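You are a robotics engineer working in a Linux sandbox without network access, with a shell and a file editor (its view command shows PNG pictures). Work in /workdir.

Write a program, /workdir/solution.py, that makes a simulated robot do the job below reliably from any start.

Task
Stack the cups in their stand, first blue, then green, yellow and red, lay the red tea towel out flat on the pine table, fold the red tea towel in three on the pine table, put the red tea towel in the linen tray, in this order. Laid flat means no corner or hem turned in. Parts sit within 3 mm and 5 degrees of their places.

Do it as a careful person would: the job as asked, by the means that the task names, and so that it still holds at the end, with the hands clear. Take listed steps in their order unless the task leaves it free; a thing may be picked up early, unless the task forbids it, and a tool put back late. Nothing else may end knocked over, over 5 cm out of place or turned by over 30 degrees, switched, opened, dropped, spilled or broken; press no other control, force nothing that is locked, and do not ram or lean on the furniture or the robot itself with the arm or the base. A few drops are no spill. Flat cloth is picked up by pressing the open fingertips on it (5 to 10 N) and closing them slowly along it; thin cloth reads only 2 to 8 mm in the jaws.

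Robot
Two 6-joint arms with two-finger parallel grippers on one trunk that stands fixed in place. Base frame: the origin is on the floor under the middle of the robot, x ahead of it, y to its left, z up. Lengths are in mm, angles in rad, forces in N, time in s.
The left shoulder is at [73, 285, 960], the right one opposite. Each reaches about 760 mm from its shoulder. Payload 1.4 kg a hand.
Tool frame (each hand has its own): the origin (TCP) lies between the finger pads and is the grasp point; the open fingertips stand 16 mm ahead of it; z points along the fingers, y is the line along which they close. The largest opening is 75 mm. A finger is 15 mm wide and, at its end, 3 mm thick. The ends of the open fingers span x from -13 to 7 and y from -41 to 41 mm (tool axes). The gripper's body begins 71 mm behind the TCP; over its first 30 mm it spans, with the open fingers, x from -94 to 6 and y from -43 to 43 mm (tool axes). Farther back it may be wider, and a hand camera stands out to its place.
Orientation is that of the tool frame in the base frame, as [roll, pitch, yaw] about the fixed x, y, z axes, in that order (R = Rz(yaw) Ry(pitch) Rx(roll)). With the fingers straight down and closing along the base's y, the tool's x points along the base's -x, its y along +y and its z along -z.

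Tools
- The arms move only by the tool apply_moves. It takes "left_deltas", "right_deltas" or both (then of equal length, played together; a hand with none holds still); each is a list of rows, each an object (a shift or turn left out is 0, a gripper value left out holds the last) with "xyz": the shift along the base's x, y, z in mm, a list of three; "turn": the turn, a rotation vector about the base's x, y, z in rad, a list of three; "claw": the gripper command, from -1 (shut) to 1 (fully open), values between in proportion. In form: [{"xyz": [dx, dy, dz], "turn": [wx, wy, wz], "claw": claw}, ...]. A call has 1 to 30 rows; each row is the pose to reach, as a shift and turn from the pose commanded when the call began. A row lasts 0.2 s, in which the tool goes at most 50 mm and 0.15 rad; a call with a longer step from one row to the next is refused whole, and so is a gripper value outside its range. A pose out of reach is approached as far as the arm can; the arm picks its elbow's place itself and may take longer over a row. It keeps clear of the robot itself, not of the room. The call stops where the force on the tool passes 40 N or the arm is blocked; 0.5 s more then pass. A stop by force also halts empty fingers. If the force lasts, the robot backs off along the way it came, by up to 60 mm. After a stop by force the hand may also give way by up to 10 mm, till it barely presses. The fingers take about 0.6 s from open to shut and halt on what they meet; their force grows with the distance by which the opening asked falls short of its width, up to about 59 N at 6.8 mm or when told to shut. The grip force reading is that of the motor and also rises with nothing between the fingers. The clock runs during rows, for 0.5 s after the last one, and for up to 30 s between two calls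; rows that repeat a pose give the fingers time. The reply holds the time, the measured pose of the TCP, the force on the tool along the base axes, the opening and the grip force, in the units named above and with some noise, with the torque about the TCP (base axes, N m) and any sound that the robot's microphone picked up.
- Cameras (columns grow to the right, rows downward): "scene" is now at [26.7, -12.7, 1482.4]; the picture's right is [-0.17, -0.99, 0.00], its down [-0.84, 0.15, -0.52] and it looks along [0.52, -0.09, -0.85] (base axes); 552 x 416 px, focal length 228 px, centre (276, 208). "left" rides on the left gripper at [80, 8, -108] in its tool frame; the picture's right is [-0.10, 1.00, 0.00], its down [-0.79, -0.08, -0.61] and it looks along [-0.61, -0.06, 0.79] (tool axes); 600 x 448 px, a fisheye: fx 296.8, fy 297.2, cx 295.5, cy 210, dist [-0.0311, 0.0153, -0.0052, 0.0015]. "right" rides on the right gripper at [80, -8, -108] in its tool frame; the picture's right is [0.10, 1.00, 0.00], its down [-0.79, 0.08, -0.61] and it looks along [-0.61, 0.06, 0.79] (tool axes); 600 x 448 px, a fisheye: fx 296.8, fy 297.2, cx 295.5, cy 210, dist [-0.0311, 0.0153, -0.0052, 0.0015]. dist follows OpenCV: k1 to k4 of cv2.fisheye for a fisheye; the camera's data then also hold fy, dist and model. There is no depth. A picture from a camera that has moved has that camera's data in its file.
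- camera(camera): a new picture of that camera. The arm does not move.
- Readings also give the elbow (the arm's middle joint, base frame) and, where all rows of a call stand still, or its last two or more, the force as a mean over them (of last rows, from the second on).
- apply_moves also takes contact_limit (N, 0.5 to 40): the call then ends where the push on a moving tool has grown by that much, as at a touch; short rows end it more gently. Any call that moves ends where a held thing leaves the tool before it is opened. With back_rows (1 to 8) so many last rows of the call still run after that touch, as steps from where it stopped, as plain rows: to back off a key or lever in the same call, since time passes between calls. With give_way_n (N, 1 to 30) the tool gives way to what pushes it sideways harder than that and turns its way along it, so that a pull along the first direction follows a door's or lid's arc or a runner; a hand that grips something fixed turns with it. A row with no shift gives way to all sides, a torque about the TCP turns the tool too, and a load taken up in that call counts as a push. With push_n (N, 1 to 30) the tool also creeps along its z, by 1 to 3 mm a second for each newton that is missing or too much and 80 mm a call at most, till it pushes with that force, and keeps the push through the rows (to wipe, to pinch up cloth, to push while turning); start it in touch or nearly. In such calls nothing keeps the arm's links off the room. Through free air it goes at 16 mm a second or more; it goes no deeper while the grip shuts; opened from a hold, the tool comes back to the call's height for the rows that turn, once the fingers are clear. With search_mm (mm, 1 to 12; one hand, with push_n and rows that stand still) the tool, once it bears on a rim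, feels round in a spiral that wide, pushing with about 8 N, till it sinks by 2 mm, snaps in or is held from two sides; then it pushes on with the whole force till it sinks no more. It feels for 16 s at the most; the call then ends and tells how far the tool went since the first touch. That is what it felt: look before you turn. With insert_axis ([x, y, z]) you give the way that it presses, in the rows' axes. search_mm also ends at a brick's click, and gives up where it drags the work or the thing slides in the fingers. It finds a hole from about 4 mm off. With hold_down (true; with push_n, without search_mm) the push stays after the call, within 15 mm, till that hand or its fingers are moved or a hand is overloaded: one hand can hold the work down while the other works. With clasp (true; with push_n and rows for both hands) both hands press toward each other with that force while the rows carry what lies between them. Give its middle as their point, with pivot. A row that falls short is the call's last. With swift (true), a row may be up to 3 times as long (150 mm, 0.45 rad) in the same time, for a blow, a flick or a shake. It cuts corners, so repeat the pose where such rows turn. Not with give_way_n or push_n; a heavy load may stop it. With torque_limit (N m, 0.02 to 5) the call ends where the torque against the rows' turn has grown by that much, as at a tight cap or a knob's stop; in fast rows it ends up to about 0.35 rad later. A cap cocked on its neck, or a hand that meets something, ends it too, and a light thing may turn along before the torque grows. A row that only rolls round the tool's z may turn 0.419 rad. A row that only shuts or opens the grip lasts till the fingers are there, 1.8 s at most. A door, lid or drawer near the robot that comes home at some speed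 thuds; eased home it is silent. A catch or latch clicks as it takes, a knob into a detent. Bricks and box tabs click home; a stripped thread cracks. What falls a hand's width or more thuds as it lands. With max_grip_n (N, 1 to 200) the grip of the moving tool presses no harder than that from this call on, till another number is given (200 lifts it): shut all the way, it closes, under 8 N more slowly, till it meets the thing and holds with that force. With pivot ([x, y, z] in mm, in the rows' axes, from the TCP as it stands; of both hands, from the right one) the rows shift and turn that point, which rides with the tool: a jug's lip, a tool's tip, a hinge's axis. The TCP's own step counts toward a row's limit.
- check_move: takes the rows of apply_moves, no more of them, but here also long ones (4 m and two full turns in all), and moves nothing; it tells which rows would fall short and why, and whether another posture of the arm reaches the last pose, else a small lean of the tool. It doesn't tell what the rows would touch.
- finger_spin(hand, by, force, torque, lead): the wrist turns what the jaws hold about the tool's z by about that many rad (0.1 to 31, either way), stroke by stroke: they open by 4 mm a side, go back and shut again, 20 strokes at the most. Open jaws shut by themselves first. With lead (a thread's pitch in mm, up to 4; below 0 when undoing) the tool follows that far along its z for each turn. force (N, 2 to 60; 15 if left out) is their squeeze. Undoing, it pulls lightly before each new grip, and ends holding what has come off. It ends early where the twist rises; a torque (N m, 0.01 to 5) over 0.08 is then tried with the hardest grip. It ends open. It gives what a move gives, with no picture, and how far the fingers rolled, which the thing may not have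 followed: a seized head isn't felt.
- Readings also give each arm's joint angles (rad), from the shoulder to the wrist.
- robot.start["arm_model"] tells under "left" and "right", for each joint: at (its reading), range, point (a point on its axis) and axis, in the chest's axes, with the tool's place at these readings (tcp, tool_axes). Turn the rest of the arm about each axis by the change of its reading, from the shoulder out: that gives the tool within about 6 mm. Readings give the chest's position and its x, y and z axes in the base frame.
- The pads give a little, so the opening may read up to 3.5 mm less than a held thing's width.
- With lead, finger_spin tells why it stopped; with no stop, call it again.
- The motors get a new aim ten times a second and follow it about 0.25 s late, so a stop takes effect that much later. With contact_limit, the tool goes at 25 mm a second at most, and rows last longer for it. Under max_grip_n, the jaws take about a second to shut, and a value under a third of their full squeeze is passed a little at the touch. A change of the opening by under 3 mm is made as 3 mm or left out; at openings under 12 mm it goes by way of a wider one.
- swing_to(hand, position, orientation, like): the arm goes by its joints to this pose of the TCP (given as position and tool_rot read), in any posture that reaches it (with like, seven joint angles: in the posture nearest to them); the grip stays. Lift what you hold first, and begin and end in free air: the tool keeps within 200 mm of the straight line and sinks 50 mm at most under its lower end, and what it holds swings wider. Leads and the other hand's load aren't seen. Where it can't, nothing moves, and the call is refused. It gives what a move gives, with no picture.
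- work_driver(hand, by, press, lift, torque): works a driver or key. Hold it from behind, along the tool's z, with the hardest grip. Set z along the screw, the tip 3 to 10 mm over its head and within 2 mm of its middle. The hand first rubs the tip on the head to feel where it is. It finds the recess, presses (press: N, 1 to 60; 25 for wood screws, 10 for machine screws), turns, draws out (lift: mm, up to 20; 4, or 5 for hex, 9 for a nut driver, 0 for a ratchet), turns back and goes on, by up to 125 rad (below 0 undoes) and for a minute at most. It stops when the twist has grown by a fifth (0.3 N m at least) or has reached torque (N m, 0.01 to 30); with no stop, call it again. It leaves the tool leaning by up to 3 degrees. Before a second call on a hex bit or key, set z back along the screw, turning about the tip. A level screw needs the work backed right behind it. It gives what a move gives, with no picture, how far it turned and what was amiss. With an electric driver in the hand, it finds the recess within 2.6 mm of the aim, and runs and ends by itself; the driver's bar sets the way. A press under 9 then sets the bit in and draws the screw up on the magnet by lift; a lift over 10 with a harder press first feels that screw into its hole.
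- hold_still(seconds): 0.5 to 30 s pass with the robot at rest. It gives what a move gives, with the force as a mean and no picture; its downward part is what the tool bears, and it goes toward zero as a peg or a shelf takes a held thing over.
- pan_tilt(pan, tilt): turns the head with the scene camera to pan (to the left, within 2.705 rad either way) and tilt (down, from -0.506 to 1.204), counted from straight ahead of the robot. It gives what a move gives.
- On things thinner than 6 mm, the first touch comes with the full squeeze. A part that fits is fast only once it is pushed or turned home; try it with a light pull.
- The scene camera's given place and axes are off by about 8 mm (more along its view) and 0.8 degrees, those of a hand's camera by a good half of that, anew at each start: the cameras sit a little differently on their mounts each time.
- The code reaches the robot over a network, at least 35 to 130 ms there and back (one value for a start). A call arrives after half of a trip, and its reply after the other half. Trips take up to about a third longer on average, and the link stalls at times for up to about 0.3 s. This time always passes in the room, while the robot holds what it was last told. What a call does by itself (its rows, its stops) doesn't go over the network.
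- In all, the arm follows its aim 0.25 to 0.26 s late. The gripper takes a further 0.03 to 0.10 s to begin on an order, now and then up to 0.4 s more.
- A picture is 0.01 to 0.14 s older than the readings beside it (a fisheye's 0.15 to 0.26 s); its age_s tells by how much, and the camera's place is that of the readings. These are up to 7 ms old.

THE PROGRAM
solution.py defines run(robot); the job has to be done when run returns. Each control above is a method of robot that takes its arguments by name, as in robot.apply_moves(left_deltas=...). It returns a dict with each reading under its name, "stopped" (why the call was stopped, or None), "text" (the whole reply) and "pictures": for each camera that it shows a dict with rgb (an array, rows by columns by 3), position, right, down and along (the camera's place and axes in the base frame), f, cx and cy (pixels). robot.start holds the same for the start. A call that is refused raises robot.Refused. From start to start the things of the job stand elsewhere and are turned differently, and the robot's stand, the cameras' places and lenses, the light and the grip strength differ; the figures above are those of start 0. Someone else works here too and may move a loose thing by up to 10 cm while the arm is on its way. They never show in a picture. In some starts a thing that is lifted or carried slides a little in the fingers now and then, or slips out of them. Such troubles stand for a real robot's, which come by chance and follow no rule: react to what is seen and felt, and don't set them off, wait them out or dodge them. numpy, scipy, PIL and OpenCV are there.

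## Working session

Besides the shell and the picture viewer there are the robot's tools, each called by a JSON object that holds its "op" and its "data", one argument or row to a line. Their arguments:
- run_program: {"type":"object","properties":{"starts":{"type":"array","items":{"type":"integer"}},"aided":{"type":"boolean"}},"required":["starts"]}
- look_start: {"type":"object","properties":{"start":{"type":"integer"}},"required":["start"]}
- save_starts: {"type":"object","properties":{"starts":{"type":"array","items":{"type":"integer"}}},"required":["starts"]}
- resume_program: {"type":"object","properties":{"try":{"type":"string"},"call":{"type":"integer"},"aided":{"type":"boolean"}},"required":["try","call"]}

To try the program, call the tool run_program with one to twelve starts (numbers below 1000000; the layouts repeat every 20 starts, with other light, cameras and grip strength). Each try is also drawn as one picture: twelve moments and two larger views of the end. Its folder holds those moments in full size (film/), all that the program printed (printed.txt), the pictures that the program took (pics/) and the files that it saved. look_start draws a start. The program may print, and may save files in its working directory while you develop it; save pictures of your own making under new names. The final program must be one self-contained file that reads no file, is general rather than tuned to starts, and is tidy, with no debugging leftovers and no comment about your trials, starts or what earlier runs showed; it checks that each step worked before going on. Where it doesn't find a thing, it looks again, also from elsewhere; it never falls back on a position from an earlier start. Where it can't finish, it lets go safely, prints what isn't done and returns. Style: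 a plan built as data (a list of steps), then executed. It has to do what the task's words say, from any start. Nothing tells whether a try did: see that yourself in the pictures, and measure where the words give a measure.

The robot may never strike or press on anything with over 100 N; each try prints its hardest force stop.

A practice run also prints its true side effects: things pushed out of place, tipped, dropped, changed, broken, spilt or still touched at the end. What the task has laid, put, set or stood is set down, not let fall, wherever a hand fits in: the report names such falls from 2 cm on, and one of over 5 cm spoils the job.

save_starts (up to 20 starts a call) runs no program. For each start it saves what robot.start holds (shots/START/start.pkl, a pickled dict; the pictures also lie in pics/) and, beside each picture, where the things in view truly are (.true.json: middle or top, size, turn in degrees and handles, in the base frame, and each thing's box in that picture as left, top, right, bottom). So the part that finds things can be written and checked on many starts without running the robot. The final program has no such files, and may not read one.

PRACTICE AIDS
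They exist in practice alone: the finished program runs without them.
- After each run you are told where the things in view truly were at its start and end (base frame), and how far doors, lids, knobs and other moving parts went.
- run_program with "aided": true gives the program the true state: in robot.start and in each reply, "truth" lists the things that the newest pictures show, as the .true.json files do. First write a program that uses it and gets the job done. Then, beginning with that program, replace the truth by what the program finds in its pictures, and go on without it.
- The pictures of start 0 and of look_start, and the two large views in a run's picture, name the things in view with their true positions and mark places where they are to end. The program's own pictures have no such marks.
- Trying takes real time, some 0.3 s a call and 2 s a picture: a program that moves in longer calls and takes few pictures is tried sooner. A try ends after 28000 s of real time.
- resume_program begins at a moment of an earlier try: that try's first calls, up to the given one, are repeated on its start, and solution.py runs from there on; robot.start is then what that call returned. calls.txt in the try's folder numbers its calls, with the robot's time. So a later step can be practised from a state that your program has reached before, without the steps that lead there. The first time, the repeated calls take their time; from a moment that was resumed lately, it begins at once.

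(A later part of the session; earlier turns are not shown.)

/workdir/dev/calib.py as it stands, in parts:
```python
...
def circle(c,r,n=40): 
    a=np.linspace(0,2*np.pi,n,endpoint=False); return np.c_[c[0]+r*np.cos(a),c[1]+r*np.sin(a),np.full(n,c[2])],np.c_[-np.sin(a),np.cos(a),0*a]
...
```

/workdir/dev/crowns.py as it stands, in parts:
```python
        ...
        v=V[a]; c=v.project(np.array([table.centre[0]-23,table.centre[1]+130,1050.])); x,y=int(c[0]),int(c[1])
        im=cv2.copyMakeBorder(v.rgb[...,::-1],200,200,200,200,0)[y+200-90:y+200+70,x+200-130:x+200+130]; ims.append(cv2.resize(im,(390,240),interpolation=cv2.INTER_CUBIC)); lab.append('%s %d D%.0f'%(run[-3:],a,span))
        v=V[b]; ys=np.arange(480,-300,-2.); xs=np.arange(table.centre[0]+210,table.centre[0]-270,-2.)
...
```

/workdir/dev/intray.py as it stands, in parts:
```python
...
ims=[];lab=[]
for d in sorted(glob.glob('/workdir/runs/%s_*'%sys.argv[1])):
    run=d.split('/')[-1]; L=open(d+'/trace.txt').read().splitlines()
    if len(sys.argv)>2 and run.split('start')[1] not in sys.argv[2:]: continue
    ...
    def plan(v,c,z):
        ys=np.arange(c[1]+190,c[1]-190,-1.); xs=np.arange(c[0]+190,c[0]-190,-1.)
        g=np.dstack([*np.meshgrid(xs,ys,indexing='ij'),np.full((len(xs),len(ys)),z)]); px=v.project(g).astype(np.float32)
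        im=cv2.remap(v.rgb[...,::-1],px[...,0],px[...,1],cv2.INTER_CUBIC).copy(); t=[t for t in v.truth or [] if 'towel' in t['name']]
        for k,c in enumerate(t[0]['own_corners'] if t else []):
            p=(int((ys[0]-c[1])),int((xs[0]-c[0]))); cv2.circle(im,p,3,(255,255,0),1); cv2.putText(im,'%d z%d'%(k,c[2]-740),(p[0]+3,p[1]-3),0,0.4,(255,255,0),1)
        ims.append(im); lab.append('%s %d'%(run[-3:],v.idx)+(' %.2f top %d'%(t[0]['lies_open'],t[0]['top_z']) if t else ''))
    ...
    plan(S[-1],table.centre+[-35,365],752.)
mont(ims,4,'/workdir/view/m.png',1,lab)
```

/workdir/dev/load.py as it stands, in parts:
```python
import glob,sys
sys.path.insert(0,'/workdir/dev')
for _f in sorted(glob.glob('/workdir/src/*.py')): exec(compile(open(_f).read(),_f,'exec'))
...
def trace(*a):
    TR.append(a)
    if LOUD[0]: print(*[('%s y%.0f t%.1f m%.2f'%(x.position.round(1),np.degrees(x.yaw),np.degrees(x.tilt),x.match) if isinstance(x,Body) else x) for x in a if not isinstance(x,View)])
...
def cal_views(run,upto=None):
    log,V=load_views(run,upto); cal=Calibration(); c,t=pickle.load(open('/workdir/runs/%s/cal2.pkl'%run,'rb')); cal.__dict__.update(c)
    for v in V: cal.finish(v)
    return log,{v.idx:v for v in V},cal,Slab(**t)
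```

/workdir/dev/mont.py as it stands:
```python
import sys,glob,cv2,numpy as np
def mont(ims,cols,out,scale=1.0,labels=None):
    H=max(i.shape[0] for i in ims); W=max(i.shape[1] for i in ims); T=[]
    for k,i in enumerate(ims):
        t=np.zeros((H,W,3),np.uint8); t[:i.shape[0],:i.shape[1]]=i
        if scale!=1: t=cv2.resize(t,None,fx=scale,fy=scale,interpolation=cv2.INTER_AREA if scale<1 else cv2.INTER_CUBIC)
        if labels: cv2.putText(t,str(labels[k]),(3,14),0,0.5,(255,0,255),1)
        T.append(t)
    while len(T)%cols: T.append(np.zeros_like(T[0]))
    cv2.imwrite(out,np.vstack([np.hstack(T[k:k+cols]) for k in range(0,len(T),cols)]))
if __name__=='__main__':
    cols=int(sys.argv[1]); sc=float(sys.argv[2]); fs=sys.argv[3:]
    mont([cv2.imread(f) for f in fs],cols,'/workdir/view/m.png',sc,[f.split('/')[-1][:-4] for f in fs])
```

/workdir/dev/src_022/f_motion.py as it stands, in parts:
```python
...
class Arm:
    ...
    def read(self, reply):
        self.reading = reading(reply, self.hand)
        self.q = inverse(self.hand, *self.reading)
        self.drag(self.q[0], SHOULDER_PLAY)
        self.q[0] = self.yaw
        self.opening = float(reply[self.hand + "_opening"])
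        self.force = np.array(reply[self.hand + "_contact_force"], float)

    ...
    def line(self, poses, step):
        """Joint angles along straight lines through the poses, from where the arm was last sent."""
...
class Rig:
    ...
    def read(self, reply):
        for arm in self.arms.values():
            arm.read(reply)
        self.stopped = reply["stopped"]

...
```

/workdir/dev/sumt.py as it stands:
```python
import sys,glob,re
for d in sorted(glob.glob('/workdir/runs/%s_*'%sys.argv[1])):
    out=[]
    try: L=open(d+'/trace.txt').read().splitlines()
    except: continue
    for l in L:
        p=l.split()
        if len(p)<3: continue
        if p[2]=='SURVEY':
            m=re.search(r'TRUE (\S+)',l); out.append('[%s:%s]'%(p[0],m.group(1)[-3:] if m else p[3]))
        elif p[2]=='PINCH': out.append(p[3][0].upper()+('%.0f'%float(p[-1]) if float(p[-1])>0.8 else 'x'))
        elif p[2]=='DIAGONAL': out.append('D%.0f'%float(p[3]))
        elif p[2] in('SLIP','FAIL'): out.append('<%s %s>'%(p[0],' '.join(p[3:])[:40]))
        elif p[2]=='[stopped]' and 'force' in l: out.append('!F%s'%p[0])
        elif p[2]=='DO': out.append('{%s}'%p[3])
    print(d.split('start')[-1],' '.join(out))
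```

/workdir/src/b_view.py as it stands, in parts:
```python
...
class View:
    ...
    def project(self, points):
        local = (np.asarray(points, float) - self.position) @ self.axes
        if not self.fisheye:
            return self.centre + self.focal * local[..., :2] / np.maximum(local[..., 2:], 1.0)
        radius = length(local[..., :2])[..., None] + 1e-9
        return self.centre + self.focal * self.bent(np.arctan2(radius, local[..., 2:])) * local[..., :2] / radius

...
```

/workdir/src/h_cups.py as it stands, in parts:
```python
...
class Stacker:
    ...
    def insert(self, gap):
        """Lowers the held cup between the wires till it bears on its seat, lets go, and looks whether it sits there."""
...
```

{"op": "run_program", "data": {
  "starts": [121,127,128,129,130,131,132,134,135,137,138,139],
  "aided": true
}}

```text
start 121: the program ran to its end; ended at 1152 s after 548 calls; force stops 0; side effects: tea towel is still touched; picture: runs/032_start121/film.png
truly, at the start (base frame, mm): wire cup stand middle [585.0, -292.0, 815.0], turned -85.0 degrees; stacking cup middle [560.0, -541.0, 763.0], turned 75.0 degrees; stacking cup middle [360.0, -438.0, 771.0], turned -97.0 degrees; stacking cup middle [348.0, -219.0, 763.0], turned -78.0 degrees; stacking cup middle [417.0, -575.0, 771.0], turned -61.0 degrees; red tea towel middle [453.0, -111.0, 760.0], its own corners [[510.0, -26.0, 741.0], [384.0, -110.0, 742.0], [388.0, -172.0, 771.0], [549.0, -112.0, 743.0]], 19% lying open; pine table top [515.0, -120.0, 740.0], turned -90.0 degrees; linen tray top [480.0, 245.0, 746.0], turned -90.0 degrees; draining board middle [399.0, -489.0, 744.0], turned -97.0 degrees; linen tray middle [480.0, 245.0, 757.0], turned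 -90.0 degrees
truly, at the end (base frame, mm): wire cup stand middle [587.0, -292.0, 815.0], turned -84.0 degrees; stacking cup middle [578.0, -292.0, 769.0], turned -174.0 degrees; stacking cup middle [579.0, -292.0, 808.0], turned -174.0 degrees; stacking cup middle [579.0, -292.0, 847.0], turned -175.0 degrees; stacking cup middle [580.0, -293.0, 886.0], turned -172.0 degrees; red tea towel middle [411.0, 56.0, 757.0], its own corners [[425.0, -166.0, 759.0], [388.0, 180.0, 771.0], [361.0, 204.0, 777.0], [550.0, 8.0, 749.0]], 28% lying open; pine table top [515.0, -120.0, 740.0], turned -90.0 degrees; linen tray top [480.0, 245.0, 746.0], turned -90.0 degrees; linen tray middle [480.0, 245.0, 757.0], turned -90.0 degrees; draining board middle [399.0, -489.0, 744.0], turned -97.0 degrees
truly, parts that move: door lever turns from 0 (shut) to 40 (open) degrees: -0 at the start, -0 to -0 on the way, -0 at the end; door turns from 0 (shut) to 100 (open) degrees: 0 at the start, 0 to 0 on the way, 0 at the end
TIME LIMIT

start 127: the program ran to its end; ended at 1155 s after 516 calls; force stops 0; side effects: none; picture: runs/032_start127/film.png
truly, at the start (base frame, mm): wire cup stand middle [619.0, -316.0, 815.0], turned -160.0 degrees; stacking cup middle [458.0, -422.0, 766.0], turned -70.0 degrees; stacking cup middle [285.0, -241.0, 771.0], turned -52.0 degrees; stacking cup middle [344.0, -433.0, 769.0], turned 43.0 degrees; stacking cup middle [559.0, -122.0, 763.0], turned 108.0 degrees; red tea towel middle [441.0, -3.0, 759.0], its own corners [[476.0, 97.0, 741.0], [379.0, -28.0, 742.0], [389.0, -88.0, 752.0], [526.0, 7.0, 742.0]], 18% lying open; pine table top [465.0, 30.0, 740.0], turned -90.0 degrees; linen tray top [430.0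, 395.0, 746.0], turned -90.0 degrees; draining board middle [345.0, -325.0, 744.0], turned -90.0 degrees
truly, at the end (base frame, mm): wire cup stand middle [621.0, -316.0, 815.0], turned -161.0 degrees; stacking cup middle [612.0, -319.0, 769.0], turned -161.0 degrees; stacking cup middle [612.0, -320.0, 808.0], turned -161.0 degrees; stacking cup middle [613.0, -320.0, 847.0], turned -161.0 degrees; stacking cup middle [614.0, -320.0, 886.0], turned -160.0 degrees; red tea towel middle [367.0, 12.0, 745.0], its own corners [[329.0, -123.0, 744.0], [528.0, -115.0, 742.0], [463.0, 148.0, 741.0], [325.0, 125.0, 748.0]], 54% lying open; pine table top [465.0, 30.0, 740.0], turned -90.0 degrees; linen tray top [430.0, 395.0, 746.0], turned -90.0 degrees; draining board middle [345.0, -325.0, 744.0], turned -90.0 degrees; linen tray middle [430.0, 395.0, 757.0], turned -90.0 degrees
truly, parts that move: door lever turns from 0 (shut) to 40 (open) degrees: -0 at the start, -0 to -0 on the way, -0 at the end
TIME LIMIT

start 128: the program ran to its end; ended at 1154 s after 496 calls; force stops 0; side effects: tea towel is still touched; picture: runs/032_start128/film.png
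truly, at the start (base frame, mm): wire cup stand middle [548.0, -327.0, 815.0], turned 0.0 degrees; stacking cup middle [508.0, -496.0, 771.0], turned 162.0 degrees; stacking cup middle [363.0, -233.0, 763.0], turned 93.0 degrees; stacking cup middle [406.0, -425.0, 771.0], turned 160.0 degrees; stacking cup middle [392.0, -532.0, 771.0], turned 76.0 degrees; red tea towel middle [476.0, -110.0, 760.0], its own corners [[513.0, -17.0, 741.0], [416.0, -124.0, 741.0], [418.0, -182.0, 761.0], [569.0, -102.0, 742.0]], 19% lying open; linen tray top [480.0, 245.0, 746.0], turned -90.0 degrees; linen tray middle [480.0, 245.0, 757.0], turned -90.0 degrees; draining board middle [467.0, -494.0, 744.0], turned -100.0 degrees
truly, at the end (base frame, mm): wire cup stand middle [548.0, -327.0, 815.0], turned 0.0 degrees; stacking cup middle [537.0, -327.0, 769.0], turned -180.0 degrees; stacking cup middle [536.0, -328.0, 808.0], turned -180.0 degrees; stacking cup middle [536.0, -328.0, 847.0], turned -180.0 degrees; stacking cup middle [535.0, -327.0, 886.0], turned 180.0 degrees; red tea towel middle [438.0, 1.0, 1032.0], its own corners [[403.0, 19.0, 1224.0], [504.0, 42.0, 897.0], [456.0, -77.0, 793.0], [397.0, 19.0, 1006.0]], 9% lying open; pine table top [515.0, -120.0, 740.0], turned -90.0 degrees; linen tray top [480.0, 245.0, 746.0], turned -90.0 degrees; draining board middle [467.0, -494.0, 744.0], turned -100.0 degrees
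truly, parts that move: door lever turns from 0 (shut) to 40 (open) degrees: -0 at the start, -0 to -0 on the way, -0 at the end; door turns from 0 (shut) to 100 (open) degrees: 0 at the start, 0 to 0 on the way, 0 at the end
TIME LIMIT

start 129: the program ran to its end; ended at 1025 s after 503 calls; force stops 0; side effects: none; picture: runs/032_start129/film.png
truly, at the start (base frame, mm): wire cup stand middle [539.0, -207.0, 815.0], turned -79.0 degrees; stacking cup middle [617.0, -365.0, 763.0], turned -149.0 degrees; stacking cup middle [279.0, -212.0, 763.0], turned -41.0 degrees; stacking cup middle [371.0, -215.0, 766.0], turned 134.0 degrees; stacking cup middle [294.0, -393.0, 771.0], turned 155.0 degrees; red tea towel middle [443.0, -34.0, 761.0], its own corners [[472.0, 60.0, 741.0], [373.0, -61.0, 742.0], [386.0, -118.0, 759.0], [523.0, -18.0, 741.0]], 21% lying open; pine table top [465.0, 30.0, 740.0], turned -90.0 degrees; linen tray top [430.0, 395.0, 746.0], turned -90.0 degrees; draining board middle [344.0, -333.0, 744.0], turned -84.0 degrees; linen tray middle [430.0, 395.0, 757.0], turned -90.0 degrees
truly, at the end (base frame, mm): wire cup stand middle [541.0, -206.0, 815.0], turned -81.0 degrees; stacking cup middle [533.0, -209.0, 769.0], turned -160.0 degrees; stacking cup middle [533.0, -209.0, 808.0], turned -168.0 degrees; stacking cup middle [532.0, -210.0, 847.0], turned -168.0 degrees; stacking cup middle [532.0, -209.0, 886.0], turned -168.0 degrees; red tea towel middle [415.0, 401.0, 751.0], its own corners [[268.0, 474.0, 750.0], [298.0, 319.0, 766.0], [567.0, 361.0, 764.0], [560.0, 482.0, 747.0]], 35% lying open; pine table top [465.0, 30.0, 740.0], turned -90.0 degrees; linen tray top [430.0, 395.0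, 746.0], turned -90.0 degrees; draining board middle [344.0, -333.0, 744.0], turned -84.0 degrees; linen tray middle [430.0, 395.0, 757.0], turned -90.0 degrees
truly, parts that move: door lever turns from 0 (shut) to 40 (open) degrees: -0 at the start, -0 to -0 on the way, -0 at the end
undone []

start 130: the program ran to its end; ended at 1151 s after 532 calls; force stops 0; side effects: tea towel is still touched; picture: runs/032_start130/film.png
truly, at the start (base frame, mm): wire cup stand middle [608.0, -219.0, 815.0], turned -148.0 degrees; stacking cup middle [590.0, -329.0, 763.0], turned -1.0 degrees; stacking cup middle [262.0, -282.0, 771.0], turned -129.0 degrees; stacking cup middle [493.0, -161.0, 763.0], turned 162.0 degrees; stacking cup middle [258.0, -383.0, 771.0], turned -170.0 degrees; red tea towel middle [467.0, 40.0, 758.0], its own corners [[482.0, 140.0, 741.0], [410.0, 10.0, 741.0], [428.0, -46.0, 759.0], [552.0, 83.0, 742.0]], 18% lying open; pine table top [465.0, 30.0, 740.0], turned -90.0 degrees; linen tray top [430.0, 395.0, 746.0], turned -90.0 degrees; draining board middle [336.0, -333.0, 744.0], turned -88.0 degrees; linen tray middle [430.0, 395.0, 757.0], turned -90.0 degrees
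truly, at the end (base frame, mm): wire cup stand middle [609.0, -219.0, 815.0], turned -148.0 degrees; stacking cup middle [601.0, -224.0, 769.0], turned -149.0 degrees; stacking cup middle [603.0, -224.0, 808.0], turned -147.0 degrees; stacking cup middle [603.0, -223.0, 847.0], turned -149.0 degrees; stacking cup middle [603.0, -222.0, 886.0], turned -149.0 degrees; red tea towel middle [412.0, 160.0, 753.0], its own corners [[522.0, 55.0, 746.0], [270.0, 357.0, 747.0], [515.0, 336.0, 752.0], [492.0, -21.0, 751.0]], 56% lying open; pine table top [465.0, 30.0, 740.0], turned -90.0 degrees; linen tray top [430.0, 395.0, 746.0], turned -90.0 degrees; linen tray middle [430.0, 395.0, 757.0], turned -90.0 degrees; draining board middle [336.0, -333.0, 744.0], turned -88.0 degrees
truly, parts that move: door lever turns from 0 (shut) to 40 (open) degrees: -0 at the start, -0 to -0 on the way, -0 at the end
TIME LIMIT

start 131: the program ran to its end; ended at 1151 s after 529 calls; force stops 0; side effects: cup yellow broken; tea towel is still touched; picture: runs/032_start131/film.png
truly, at the start (base frame, mm): wire cup stand middle [675.0, -100.0, 815.0], turned 167.0 degrees; stacking cup middle [679.0, -258.0, 763.0], turned 97.0 degrees; stacking cup middle [577.0, -351.0, 763.0], turned 8.0 degrees; stacking cup middle [503.0, -226.0, 771.0], turned 22.0 degrees; stacking cup middle [372.0, -207.0, 771.0], turned 22.0 degrees; red tea towel middle [480.0, 133.0, 758.0], its own corners [[474.0, 227.0, 741.0], [431.0, 89.0, 742.0], [471.0, 36.0, 758.0], [564.0, 210.0, 742.0]], 21% lying open; pine table top [515.0, 80.0, 740.0], turned -90.0 degrees; linen tray top [480.0, 445.0, 746.0], turned -90.0 degrees; draining board middle [418.0, -288.0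, 744.0], turned -112.0 degrees; linen tray middle [480.0, 445.0, 757.0], turned -90.0 degrees
truly, at the end (base frame, mm): wire cup stand middle [678.0, -100.0, 815.0], turned 167.0 degrees; stacking cup middle [669.0, -98.0, 769.0], turned 171.0 degrees; stacking cup middle [670.0, -97.0, 808.0], turned 166.0 degrees; stacking cup middle [-4672.0, -9056.0, -59985.0], turned 40.0 degrees; stacking cup middle [372.0, -207.0, 771.0], turned 22.0 degrees; red tea towel middle [501.0, 226.0, 1127.0], its own corners [[454.0, 453.0, 1135.0], [532.0, 101.0, 1057.0], [455.0, -2.0, 1138.0], [533.0, 350.0, 990.0]], 18% lying open; pine table top [515.0, 80.0, 740.0], turned -90.0 degrees; linen tray top [480.0, 445.0, 746.0], turned -90.0 degrees; linen tray middle [480.0, 445.0, 757.0], turned -90.0 degrees
truly, parts that move: door lever turns from 0 (shut) to 40 (open) degrees: -0 at the start, -0 to -0 on the way, -0 at the end
Could not stack the yellow cup: not to be seen: yellow cup
undone ['stack the yellow cup', 'stack the red cup', 'lay the towel out flat', 'fold the towel in three', 'put the towel in the tray']
TIME LIMIT

start 132: the program ran to its end; ended at 1152 s after 538 calls; force stops 0; side effects: tea towel is still touched; picture: runs/032_start132/film.png
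truly, at the start (base frame, mm): wire cup stand middle [591.0, -405.0, 815.0], turned -130.0 degrees; stacking cup middle [394.0, -457.0, 771.0], turned 178.0 degrees; stacking cup middle [433.0, -556.0, 763.0], turned -59.0 degrees; stacking cup middle [471.0, -247.0, 763.0], turned -6.0 degrees; stacking cup middle [268.0, -424.0, 771.0], turned -37.0 degrees; red tea towel middle [499.0, -63.0, 760.0], its own corners [[489.0, 31.0, 746.0], [443.0, -110.0, 742.0], [501.0, -166.0, 755.0], [566.0, -4.0, 741.0]], 22% lying open; pine table top [464.0, -70.0, 740.0], turned -90.0 degrees; linen tray top [430.0, 295.0, 746.0], turned -90.0 degrees; draining board middle [344.0, -424.0, 744.0], turned -90.0 degrees; linen tray middle [430.0, 295.0, 757.0], turned -90.0 degrees
truly, at the end (base frame, mm): wire cup stand middle [593.0, -405.0, 815.0], turned -131.0 degrees; stacking cup middle [587.0, -399.0, 769.0], turned 139.0 degrees; stacking cup middle [589.0, -399.0, 808.0], turned 136.0 degrees; stacking cup middle [589.0, -400.0, 847.0], turned 138.0 degrees; red tea towel middle [403.0, 91.0, 756.0], its own corners [[411.0, -128.0, 767.0], [465.0, 215.0, 788.0], [284.0, 321.0, 747.0], [555.0, 58.0, 741.0]], 44% lying open; pine table top [464.0, -70.0, 740.0], turned -90.0 degrees; linen tray top [430.0, 295.0, 746.0], turned -90.0 degrees; draining board middle [344.0, -424.0, 744.0], turned -90.0 degrees; linen tray middle [430.0, 295.0, 757.0], turned -90.0 degrees
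truly, parts that move: door lever turns from 0 (shut) to 40 (open) degrees: -0 at the start, -0 to -0 on the way, -0 at the end
TIME LIMIT

start 134: the program ran to its end; ended at 1150 s after 576 calls; force stops 0; side effects: tea towel is still touched; picture: runs/032_start134/film.png
truly, at the start (base frame, mm): wire cup stand middle [601.0, -274.0, 815.0], turned -165.0 degrees; stacking cup middle [469.0, -226.0, 763.0], turned 143.0 degrees; stacking cup middle [324.0, -215.0, 763.0], turned -77.0 degrees; stacking cup middle [525.0, -447.0, 763.0], turned -63.0 degrees; stacking cup middle [325.0, -499.0, 771.0], turned -4.0 degrees; red tea towel middle [497.0, -79.0, 759.0], its own corners [[498.0, 27.0, 741.0], [442.0, -117.0, 742.0], [472.0, -172.0, 762.0], [583.0, -54.0, 742.0]], 19% lying open; pine table top [464.0, -70.0, 740.0], turned -90.0 degrees; linen tray top [430.0, 295.0, 746.0], turned -90.0 degrees; draining board middle [339.0, -426.0, 744.0], turned -93.0 degrees; linen tray middle [430.0, 295.0, 757.0], turned -90.0 degrees
truly, at the end (base frame, mm): wire cup stand middle [602.0, -274.0, 815.0], turned -166.0 degrees; stacking cup middle [594.0, -278.0, 769.0], turned -157.0 degrees; stacking cup middle [594.0, -276.0, 886.0], turned -165.0 degrees; red tea towel middle [583.0, 87.0, 835.0], its own corners [[425.0, -31.0, 744.0], [594.0, 115.0, 939.0], [549.0, 130.0, 937.0], [501.0, 72.0, 752.0]], 19% lying open; pine table top [464.0, -70.0, 740.0], turned -90.0 degrees; linen tray top [430.0, 295.0, 746.0], turned -90.0 degrees; linen tray middle [430.0, 295.0, 757.0], turned -90.0 degrees; draining board middle [339.0, -426.0, 744.0], turned -93.0 degrees
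truly, parts that move: door lever turns from 0 (shut) to 40 (open) degrees: -0 at the start, -0 to -0 on the way, -0 at the end
TIME LIMIT

start 135: the program ran to its end; ended at 1150 s after 548 calls; force stops 0; side effects: tea towel is still touched; picture: runs/032_start135/film.png
truly, at the start (base frame, mm): wire cup stand middle [598.0, -401.0, 815.0], turned 129.0 degrees; stacking cup middle [402.0, -449.0, 771.0], turned -156.0 degrees; stacking cup middle [271.0, -555.0, 766.0], turned -144.0 degrees; stacking cup middle [466.0, -239.0, 763.0], turned 6.0 degrees; stacking cup middle [329.0, -239.0, 763.0], turned -136.0 degrees; red tea towel middle [452.0, -44.0, 760.0], its own corners [[437.0, 51.0, 741.0], [412.0, -96.0, 741.0], [447.0, -139.0, 749.0], [540.0, 33.0, 741.0]], 22% lying open; pine table top [464.0, -70.0, 740.0], turned -90.0 degrees; linen tray top [430.0, 295.0, 746.0], turned -90.0 degrees; draining board middle [350.0, -434.0, 744.0], turned -89.0 degrees; linen tray middle [430.0, 295.0, 757.0], turned -90.0 degrees
truly, at the end (base frame, mm): wire cup stand middle [599.0, -396.0, 815.0], turned 129.0 degrees; stacking cup middle [591.0, -400.0, 769.0], turned -145.0 degrees; stacking cup middle [592.0, -400.0, 808.0], turned -148.0 degrees; stacking cup middle [593.0, -400.0, 847.0], turned -141.0 degrees; stacking cup middle [594.0, -400.0, 886.0], turned -141.0 degrees; red tea towel middle [569.0, -12.0, 836.0], its own corners [[421.0, 56.0, 743.0], [600.0, -74.0, 899.0], [566.0, -52.0, 906.0], [436.0, 58.0, 758.0]], 15% lying open; pine table top [464.0, -70.0, 740.0], turned -90.0 degrees; linen tray top [430.0, 295.0, 746.0], turned -90.0 degrees; linen tray middle [430.0, 295.0, 757.0], turned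 -90.0 degrees
truly, parts that move: door lever turns from 0 (shut) to 40 (open) degrees: -0 at the start, -0 to -0 on the way, -0 at the end
TIME LIMIT

start 137: the program ran to its end; ended at 1152 s after 527 calls; force stops 0; side effects: tea towel is still touched; picture: runs/032_start137/film.png
truly, at the start (base frame, mm): wire cup stand middle [572.0, -366.0, 815.0], turned 50.0 degrees; stacking cup middle [357.0, -244.0, 763.0], turned -12.0 degrees; stacking cup middle [497.0, -586.0, 767.0], turned -140.0 degrees; stacking cup middle [445.0, -341.0, 763.0], turned 159.0 degrees; stacking cup middle [295.0, -563.0, 769.0], turned 34.0 degrees; red tea towel middle [518.0, -159.0, 757.0], its own corners [[542.0, -67.0, 741.0], [457.0, -187.0, 741.0], [475.0, -255.0, 762.0], [599.0, -105.0, 741.0]], 21% lying open; linen tray top [480.0, 245.0, 746.0], turned -90.0 degrees; draining board middle [395.0, -475.0, 744.0], turned -90.0 degrees; linen tray middle [480.0, 245.0, 757.0], turned -90.0 degrees
truly, at the end (base frame, mm): wire cup stand middle [575.0, -367.0, 815.0], turned 50.0 degrees; stacking cup middle [567.0, -362.0, 769.0], turned 144.0 degrees; stacking cup middle [569.0, -361.0, 808.0], turned 138.0 degrees; stacking cup middle [570.0, -361.0, 847.0], turned 139.0 degrees; stacking cup middle [570.0, -363.0, 886.0], turned 139.0 degrees; red tea towel middle [288.0, 54.0, 1017.0], its own corners [[248.0, 110.0, 961.0], [314.0, 49.0, 885.0], [277.0, 19.0, 854.0], [237.0, 42.0, 955.0]], 11% lying open; pine table top [515.0, -120.0, 740.0], turned -90.0 degrees; linen tray top [480.0, 247.0, 746.0], turned -90.0 degrees; draining board middle [395.0, -475.0, 744.0], turned -90.0 degrees
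truly, parts that move: door lever turns from 0 (shut) to 40 (open) degrees: -0 at the start, -0 to -0 on the way, -0 at the end; door turns from 0 (shut) to 100 (open) degrees: 0 at the start, 0 to 0 on the way, 0 at the end
TIME LIMIT

start 138: the program ran to its end; ended at 1156 s after 523 calls; force stops 0; side effects: none; picture: runs/032_start138/film.png
truly, at the start (base frame, mm): wire cup stand middle [599.0, -246.0, 815.0], turned 163.0 degrees; stacking cup middle [555.0, -403.0, 763.0], turned -74.0 degrees; stacking cup middle [249.0, -382.0, 771.0], turned -127.0 degrees; stacking cup middle [373.0, -229.0, 763.0], turned 4.0 degrees; stacking cup middle [283.0, -478.0, 771.0], turned 11.0 degrees; red tea towel middle [433.0, -30.0, 759.0], its own corners [[479.0, 64.0, 741.0], [374.0, -32.0, 741.0], [375.0, -111.0, 763.0], [532.0, -13.0, 741.0]], 19% lying open; pine table top [464.0, -70.0, 740.0], turned -90.0 degrees; linen tray top [430.0, 295.0, 746.0], turned -90.0 degrees; draining board middle [331.0, -432.0, 744.0], turned -91.0 degrees; linen tray middle [430.0, 295.0, 757.0], turned -90.0 degrees
truly, at the end (base frame, mm): wire cup stand middle [600.0, -246.0, 815.0], turned 162.0 degrees; stacking cup middle [592.0, -243.0, 769.0], turned 163.0 degrees; stacking cup middle [593.0, -243.0, 808.0], turned 161.0 degrees; stacking cup middle [593.0, -243.0, 847.0], turned 161.0 degrees; stacking cup middle [595.0, -244.0, 886.0], turned 161.0 degrees; red tea towel middle [532.0, -16.0, 768.0], its own corners [[421.0, -40.0, 746.0], [562.0, -46.0, 756.0], [468.0, -8.0, 743.0], [573.0, -20.0, 743.0]], 14% lying open; pine table top [464.0, -70.0, 740.0], turned -90.0 degrees; linen tray top [430.0, 295.0, 746.0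], turned -90.0 degrees; draining board middle [331.0, -432.0, 744.0], turned -91.0 degrees; linen tray middle [430.0, 295.0, 757.0], turned -90.0 degrees
truly, parts that move: door lever turns from 0 (shut) to 40 (open) degrees: -0 at the start, -0 to -0 on the way, -0 at the end
TIME LIMIT

start 139: the program ran to its end; ended at 1151 s after 546 calls; force stops 0; side effects: cup yellow on the floor; cup yellow is still touched; tea towel is still touched; picture: runs/032_start139/film.png
truly, at the start (base frame, mm): wire cup stand middle [723.0, -147.0, 815.0], turned -68.0 degrees; stacking cup middle [439.0, -391.0, 766.0], turned -61.0 degrees; stacking cup middle [372.0, -240.0, 771.0], turned -7.0 degrees; stacking cup middle [465.0, -195.0, 771.0], turned 91.0 degrees; stacking cup middle [333.0, -349.0, 767.0], turned 117.0 degrees; red tea towel middle [563.0, -15.0, 760.0], its own corners [[623.0, 65.0, 741.0], [501.0, -11.0, 741.0], [490.0, -76.0, 756.0], [671.0, -4.0, 741.0]], 23% lying open; pine table top [565.0, 30.0, 740.0], turned -90.0 degrees; linen tray top [530.0, 395.0, 746.0], turned -90.0 degrees; draining board middle [440.0, -273.0, 744.0], turned -91.0 degrees; linen tray middle [530.0, 395.0, 757.0], turned -90.0 degrees
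truly, at the end (base frame, mm): wire cup stand middle [725.0, -147.0, 815.0], turned -69.0 degrees; stacking cup middle [717.0, -150.0, 769.0], turned -163.0 degrees; stacking cup middle [718.0, -151.0, 808.0], turned -158.0 degrees; stacking cup middle [165.0, -74.0, 72.0], turned -105.0 degrees; stacking cup middle [333.0, -349.0, 767.0], turned 117.0 degrees; red tea towel middle [630.0, 151.0, 797.0], its own corners [[666.0, 243.0, 936.0], [504.0, 139.0, 747.0], [542.0, 39.0, 740.0], [679.0, 231.0, 742.0]], 22% lying open; pine table top [565.0, 30.0, 740.0], turned -90.0 degrees; linen tray top [530.0, 395.0, 746.0], turned -90.0 degrees; linen tray middle [530.0, 395.0, 757.0], turned -90.0 degrees; draining board middle [440.0, -273.0, 744.0], turned -91.0 degrees
truly, parts that move: door lever turns from 0 (shut) to 40 (open) degrees: -0 at the start, -0 to -0 on the way, -0 at the end
Could not stack the yellow cup: not to be seen: yellow cup
undone ['stack the yellow cup', 'stack the red cup', 'lay the towel out flat', 'fold the towel in three', 'put the towel in the tray']
TIME LIMIT
```

```bash
cd /workdir && sed -i "s/elif p\[2\]=='DIAGONAL'/elif p[2]=='HANG': out.append('H%.0f'%float(p[3]))\n        elif p[2]=='end': out.append('e%.0f'%float(l.split(']')[2].split()[0]))\n        elif p[2]=='DIAGONAL'/" dev/sumt.py && python3 dev/sumt.py 032 | sed -e 's/\[\([0-9]*\):/[\1/g'
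```

```text
121 <59 the blue cup does not go into the stand> [271.19] {hem} L8 [283.19] L2 [293.12] R3 <301 the left hand cannot reach [631. 97. 957> [304.14] {hem} L5 [317.17] L3 [327.23] R4 D441 [345.36] e338 <345 the left hand has no room to pinch> [349.38] {hem} L4 [361.24] L3 [371.22] R4 D462 [390.42] e237 L2 H192 [407.30] {hem} L3 [419.16] L7 [429.09] <429 the right hand has no room to pinch> [436.13] {hem} L6 [448.13] L3 [458.10] <458 the right hand has no room to pinch> [465.14] {hem} L4 [477.15] L2 [487.26] R3 D404 [504.37] e336 [507.17] L4 [522.21] R3 D409 [539.31] e201 <539 the left hand has no room to pinch> [543.32] {hem} <549 time limit>
127 [161.18] {hem} L3 [173.31] L3 [183.23] R4 D382 [200.17] L2 [214.29] R3 D443 [232.44] e192 L2 H167 [256.30] R2 D443 [274.53] e243 L2 H226 [292.42] e153 {hem} L2 [304.42] L2 [314.26] R3 D356 [330.17] L4 [345.20] R3 D386 [362.24] L4 [376.28] R2 D378 [393.20] L2 [407.24] R2 D409 [424.40] e172 [427.21] L3 [441.23] R2 D439 [459.47] e245 L3 H226 [477.56] e243 {away} L2 R2 H179 [496.87] e269 {toward} L2 R2 H224 [515.54] e245 {away} <517 time limit>
128 [140.19] {hem} L3 [152.19] L3 [162.27] R2 D466 [181.38] e338 <181 the left hand has no room to pinch> [185.39] {hem} L3 [197.33] L3 [207.32] R2 D468 [226.35] e331 <226 the left hand has no room to pinch> [230.36] {hem} L3 [242.27] L2 [252.25] R3 D491 [272.46] e254 L2 H239 [289.38] e128 {hem} L5 [301.20] L4 [311.09] <311 the right hand has no room to pinch> [318.13] {hem} L4 [330.18] L2 [340.32] R4 D470 [359.40] e340 <359 the left hand has no room to pinch> [363.42] {hem} L3 [375.21] L3 [385.27] R3 D434 [403.45] e338 <403 the left hand has no room to pinch> [407.48] {hem} L2 [419.21] L3 [429.29] R3 D416 [446.43] e340 [449.21] L3 [463.27] R2 D437 [481.48] e338 [484.21] L2 <497 time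 limit>
129 [191.21] {hem} L6 [203.23] L3 [213.21] R2 D465 [232.46] e339 [235.25] L2 [249.30] R2 D443 [267.44] e338 [270.23] L2 [284.28] R2 D441 [302.42] e227 L2 H191 [321.32] {hem} L4 [333.32] L3 [343.28] R2 D469 [362.43] e239 L2 H209 [380.46] e177 {hem} L2 [392.35] L2 [403.25] R3 D433 [421.33] e229 L3 H202 [439.51] e245 {away} L2 R3 H189 [458.97] [459.97] L2 R2 [485.37] [486.37] L5 [503.35]
130 <32 the blue cup is not where it was> [180.18] {hem} L4 [192.24] L2 [202.28] R2 D493 [222.31] e148 [225.30] L3 [239.27] R7 D487 [259.50] e228 L2 H206 [277.36] {hem} L4 [289.16] L3 [300.16] R3 D343 [316.29] L2 [330.35] R3 D459 [349.40] e216 [352.22] L3 [366.20] R2 D340 [382.29] L3 [396.21] R3 D464 [415.40] e245 L2 H220 [433.36] {hem} L4 [445.37] L2 [456.20] R3 D336 [472.20] L4 [486.21] R4 D380 [503.23] L2 [517.28] R2 D435 <533 time limit>
131 <115 the right hand was stopped on its way> [176.21] {hem} L4 [188.25] L2 [198.32] R3 D487 [218.43] e247 L2 H199 [235.45] e205 {hem} L3 [247.19] L3 [257.23] R2 D337 [274.24] L3 [288.27] R2 D413 [305.44] e158 [308.23] L4 [322.20] R3 D378 [339.21] L3 [353.26] R3 D351 [369.17] L3 [383.29] R3 D464 [402.38] e232 [405.24] L3 <416 no hem was found> [423.16] {hem} L6 [435.31] L3 [445.22] R5 D345 [461.23] L3 [475.22] R5 D413 [492.39] e339 <492 the left hand has no room to pinch> [496.41] {hem} L3 [508.22] L3 [518.28] R3 <530 time limit>
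132 [168.22] {hem} L3 [180.23] L3 [190.27] R2 D495 [210.47] e241 L2 H212 [228.44] e163 {hem} L2 [240.31] L3 [250.15] R3 D355 [267.24] L2 [281.36] R2 D461 [300.41] e203 L2 <318 the towel slipped> [327.20] {hem} L7 [339.19] L2 [349.24] R4 D460 [368.29] e166 [371.19] L4 [386.19] R4 D341 [402.22] Lx L3 [428.35] R2 D495 [448.52] e254 L2 H211 [465.47] e188 {hem} L3 [477.16] L3 [487.15] R4 D342 [504.17] L1 [519.28] R2 D490 <539 time limit>
134 <134 the yellow cup is not where it was> [212.19] {hem} L3 [224.27] L3 [234.30] R2 D468 [253.44] e335 [256.22] L2 [270.26] R2 D490 [290.45] e242 L2 H217 [308.35] {hem} L2 [320.16] L7 [330.19] R2 D359 [347.29] L2 [361.21] R2 D415 [378.42] e207 <378 the left hand has no room to pinch> [382.48] {hem} L2 [394.38] L3 [405.23] R3 D396 [423.19] L2 [437.25] R3 D376 [454.20] L4 [468.22] R4 D363 [484.23] Lx Lx Lx Lx <535 the fingers do not catch the towel> [550.17] {hem} L8 [562.28] L4 [572.19] <577 time limit>
135 <126 the yellow cup does not go into the stan> [206.22] {hem} L4 [218.27] L2 [228.24] R3 D493 [248.42] e338 <248 the left hand has no room to pinch> [252.42] {hem} L2 [264.29] L3 [274.24] R2 D490 [294.42] e223 L2 H225 [314.46] e217 {hem} L2 [326.34] L2 [337.19] R3 D363 [354.27] L2 [368.25] R3 D431 [386.40] e340 <388 the left hand has no room to pinch> [395.42] {hem} Lx L4 [417.22] L3 [427.23] R3 D461 [446.36] e337 [449.29] L3 [463.25] R3 D376 [480.24] L3 [494.28] R10 D388 [511.18] L3 [525.23] R2 D379 [542.16] <549 time limit>
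137 [159.21] {hem} L3 [171.26] L3 [181.25] R5 D416 [198.46] e336 [201.18] L3 [215.22] R3 D397 [233.20] L3 [247.31] R3 D465 [266.40] e337 [269.18] L6 [284.19] R3 D391 [301.27] L3 [316.19] R2 D412 [333.34] e168 [336.24] L4 <347 no hem was found> [354.17] {hem} L3 [366.21] L2 [376.25] R2 D496 [396.48] e238 L1 H264 [416.59] e279 {away} Lx R2 L2 H205 [444.97] e289 {toward} L2 R2 H223 [462.47] e283 {away} L3 R3 H220 [481.97] e285 {toward} L2 R2 H225 [500.52] e270 {away} L4 R2 H221 [520.96] {hem} L2 <528 time limit>
138 <65 the right hand was stopped on its way> [219.19] {hem} L3 [231.18] L5 [241.10] <243 the right hand has no room to pinch> [253.15] {hem} L4 [265.25] L3 [275.26] R2 D441 [293.42] e244 L2 H217 [311.39] e148 {hem} L3 [323.39] L4 [334.16] R2 D432 [352.35] e195 [355.32] L2 [369.30] R3 D459 [388.31] e241 [391.24] L2 [405.29] R3 D443 [423.46] e338 <423 the left hand has no room to pinch> [427.50] {hem} L3 [439.19] L4 [449.09] <449 the right hand has no room to pinch> [456.18] {hem} L8 [468.16] L7 [478.10] <478 the right hand has no room to pinch> [485.12] {hem} L6 [497.15] L8 [507.08] <507 the right hand has no room to pinch> [514.16] {hem} L6 <524 time limit>
139 <122 the right hand was stopped on its way> [183.23] {hem} L4 [195.22] L2 [205.22] R2 D390 [222.25] L4 [236.22] R2 D434 [254.39] e338 [257.24] L3 [271.26] R3 D461 [290.34] e340 [293.24] L3 [307.26] R2 D434 [325.38] e219 L2 H195 [343.25] {hem} L2 [355.28] L2 [365.27] R3 D365 [381.27] L4 [395.27] R2 D411 [412.37] e205 L2 H214 [431.40] e271 {away} L4 R4 H222 [451.37] {hem} L2 [463.27] L2 [473.40] R2 D492 [493.47] e337 [496.22] L3 [510.25] R2 D391 [527.21] L3 [541.23] <547 time limit>
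```

```bash
cd /workdir && cat > dev/hangs.py <<'EOF'
# hangs.py RUN skip : diagonal, crown, hanging hem, and what was laid
import sys,re; sys.path.insert(0,'/workdir/dev')
from load import *
ims=[];lab=[]; skip=int(sys.argv[2]) if len(sys.argv)>2 else 0; rows=0
for d in sorted(glob.glob('/workdir/runs/%s_*'%sys.argv[1])):
    run=d.split('/')[-1]; L=[l.split() for l in open(d+'/trace.txt').read().splitlines()]; items=[]
    E=[p for p in L if len(p)>3 and p[2] in('DIAGONAL','SURVEY','HANG')]
    for i in range(len(E)-3):
        if [p[2] for p in E[i:i+4]]==['DIAGONAL','SURVEY','HANG','SURVEY']:
            rows+=1
            if skip<rows<=skip+7: items.append((int(E[i][0])+1,int(E[i+1][0]),int(E[i+2][0])+1,int(E[i+3][0]),float(E[i][3]),float(E[i+2][3])))
    if not items: continue
    log,V,cal,table=cal_views(run,{n for it in items for n in it[:4]})
    def shot(v,p,text):
        c=v.project(np.array(p)); x,y=int(c[0]),int(c[1]); im=cv2.copyMakeBorder(v.rgb[...,::-1],200,200,200,200,0)[y+200-90:y+200+70,x+200-130:x+200+130]; ims.append(cv2.resize(im,(390,240),interpolation=cv2.INTER_CUBIC)); lab.append(text)
    def plan(v):
        ys=np.arange(480,-300,-2.); xs=np.arange(table.centre[0]+210,table.centre[0]-270,-2.)
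        g=np.dstack([*np.meshgrid(xs,ys,indexing='ij'),np.full((len(xs),len(ys)),742.)]); px=v.project(g).astype(np.float32)
        im=cv2.remap(v.rgb[...,::-1],px[...,0],px[...,1],cv2.INTER_CUBIC).copy(); t=[t for t in v.truth or [] if 'towel' in t['name']]
        for k,c in enumerate(t[0]['own_corners'] if t else []):
            p=(int((ys[0]-c[1])/2),int((xs[0]-c[0])/2)); cv2.circle(im,p,3,(255,255,0),1); cv2.putText(im,str(k),(p[0]+3,p[1]-3),0,0.4,(255,255,0),1)
        ims.append(im); lab.append('%d'%v.idx)
    for a,b,c,e,span,h in items:
        shot(V[a],[table.centre[0]-23,table.centre[1]+130,1050.],'%s %d D%.0f'%(run[-3:],a,span)); plan(V[b]); shot(V[c],[590,table.centre[1]+80,1020.],'H%.0f'%h); plan(V[e])
mont(ims,4,'/workdir/view/m.png',1,lab)
EOF
python3 dev/hangs.py 032 0
```

```text
(no output)
```

View /workdir/view/m.png

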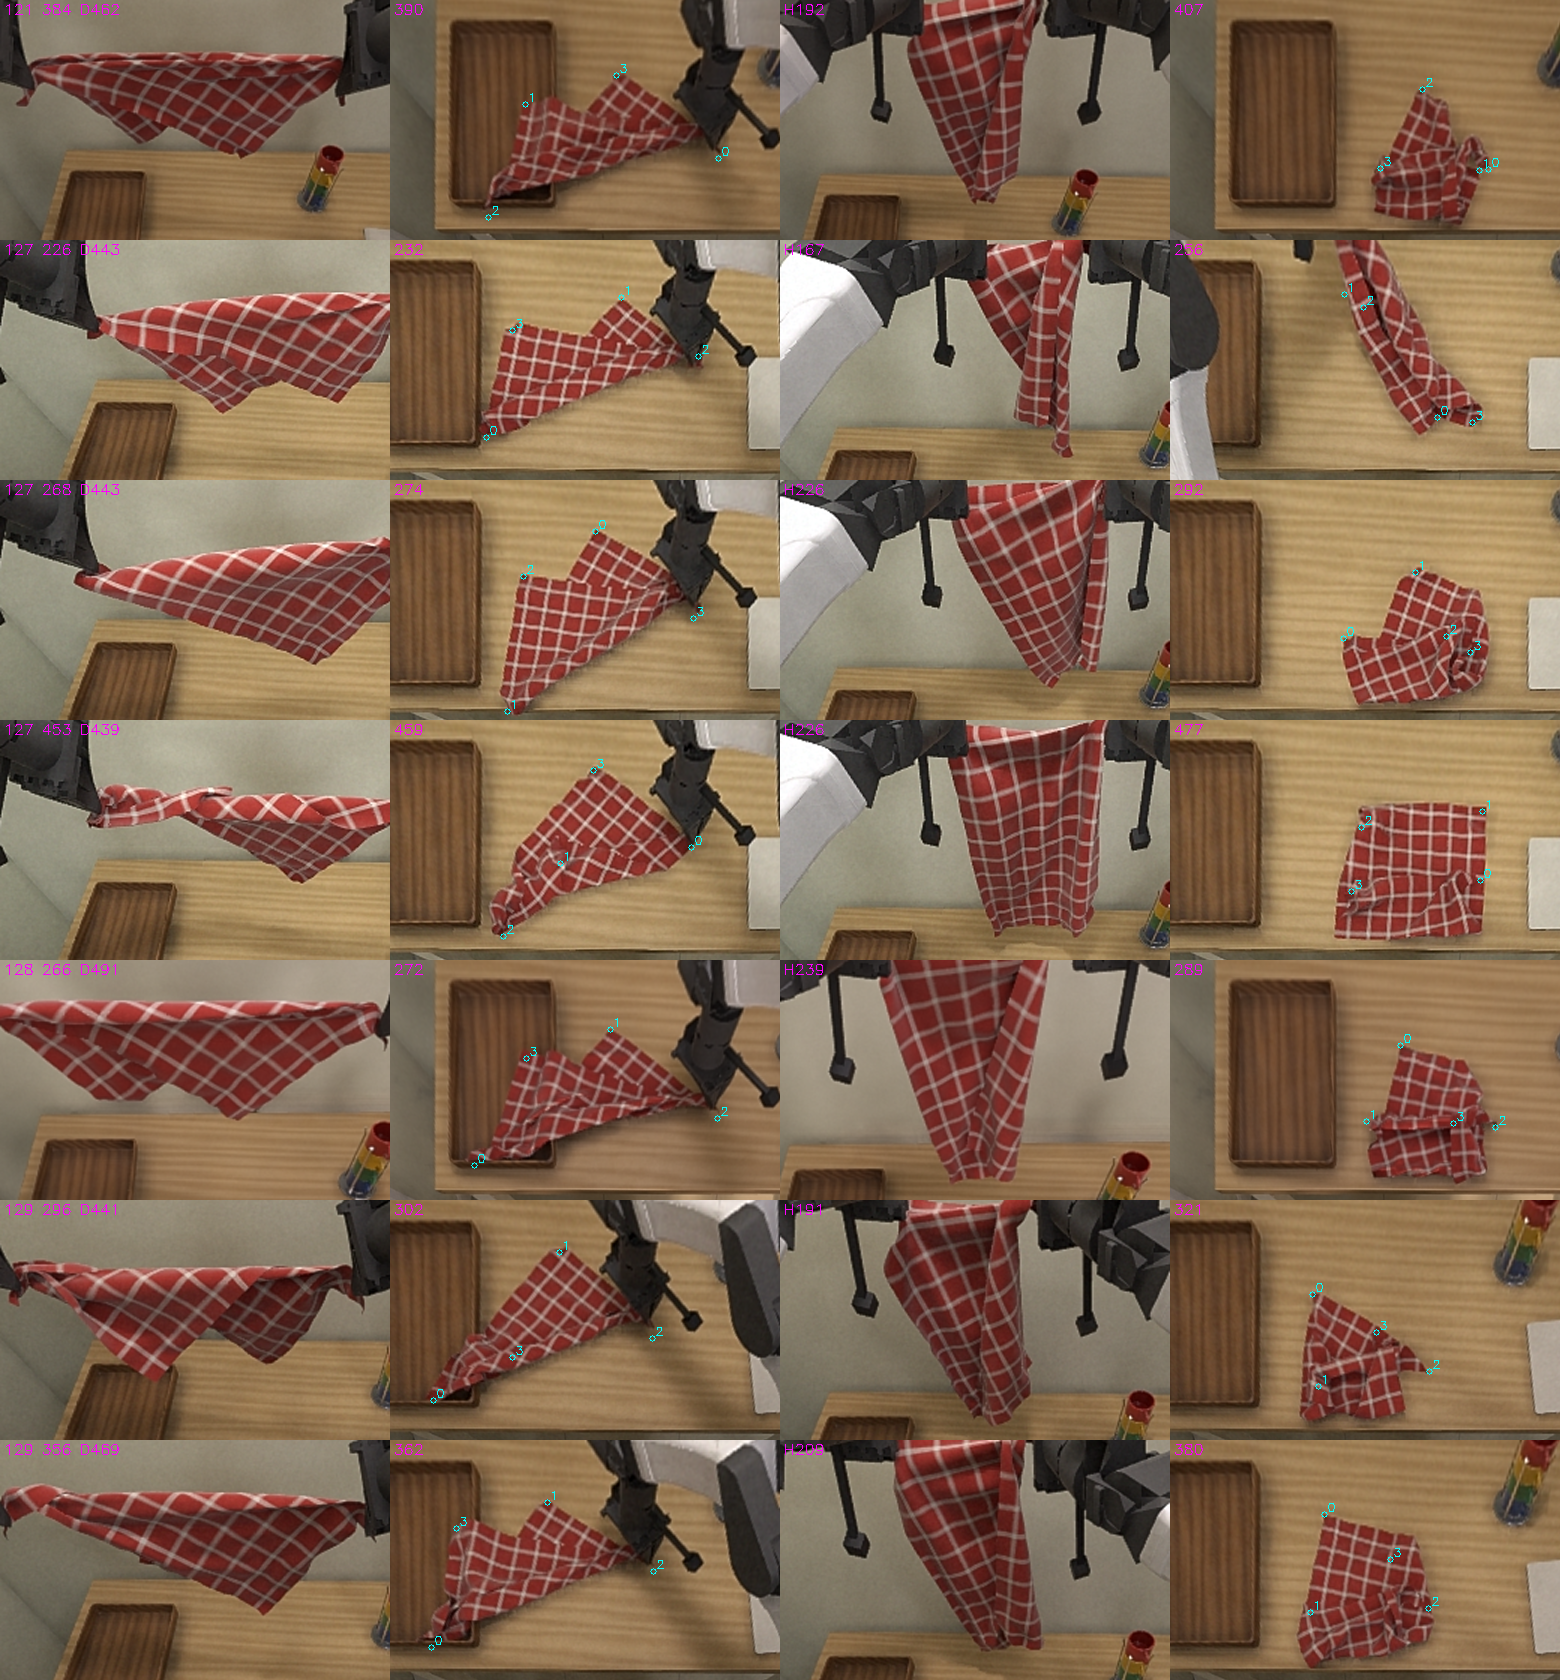

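```bash
cd /workdir && cat > dev/crowns2.py <<'EOF'
# crowns2.py RUN lo hi skip: crowns whose hem measure lies between lo and hi
import sys,re; sys.path.insert(0,'/workdir/dev')
from load import *
ims=[];lab=[]; lo,hi,skip=map(int,sys.argv[2:5]); rows=0
for d in sorted(glob.glob('/workdir/runs/%s_*'%sys.argv[1])):
    run=d.split('/')[-1]; T=open(d+'/trace.txt').read().splitlines(); items=[]
    E=[(l.split(),l) for l in T if len(l.split())>3 and l.split()[2] in('DIAGONAL','SURVEY','end')]
    for i in range(len(E)-2):
        if [p[0][2] for p in E[i:i+3]]==['DIAGONAL','SURVEY','end']:
            l=E[i+2][1]; e=float(l.split(']')[2].split()[0]); tips=[np.array(x.split(),float) for x in re.findall(r'\[([^\]]*)\]',l)[:2]]
            if lo<e<hi:
                rows+=1
                if skip<rows<=skip+30: items.append((int(E[i+1][0][0]),float(E[i][0][3]),e,tips))
    if not items: continue
    log,V,cal,table=cal_views(run,{it[0] for it in items})
    for b,span,e,tips in items:
        v=V[b]; ys=np.arange(450,-330,-2.5); xs=np.arange(table.centre[0]+230,table.centre[0]-270,-2.5)
        g=np.dstack([*np.meshgrid(xs,ys,indexing='ij'),np.full((len(xs),len(ys)),742.)]); px=v.project(g).astype(np.float32)
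        im=cv2.remap(v.rgb[...,::-1],px[...,0],px[...,1],cv2.INTER_CUBIC).copy(); t=[t for t in v.truth or [] if 'towel' in t['name']]
        P=lambda c:(int((ys[0]-c[1])/2.5),int((xs[0]-c[0])/2.5))
        for k,c in enumerate(t[0]['own_corners'] if t else []): cv2.circle(im,P(c),3,(255,255,0),1)
        cv2.line(im,P(tips[0]),P(tips[1]),(0,255,0),1)
        ims.append(im); lab.append('%s %d D%.0f e%.0f'%(run[-3:],b,span,e))
print(rows); mont(ims,5,'/workdir/view/m.png',1,lab)
EOF
python3 dev/crowns2.py 032 300 400 0
```

```text
21
```

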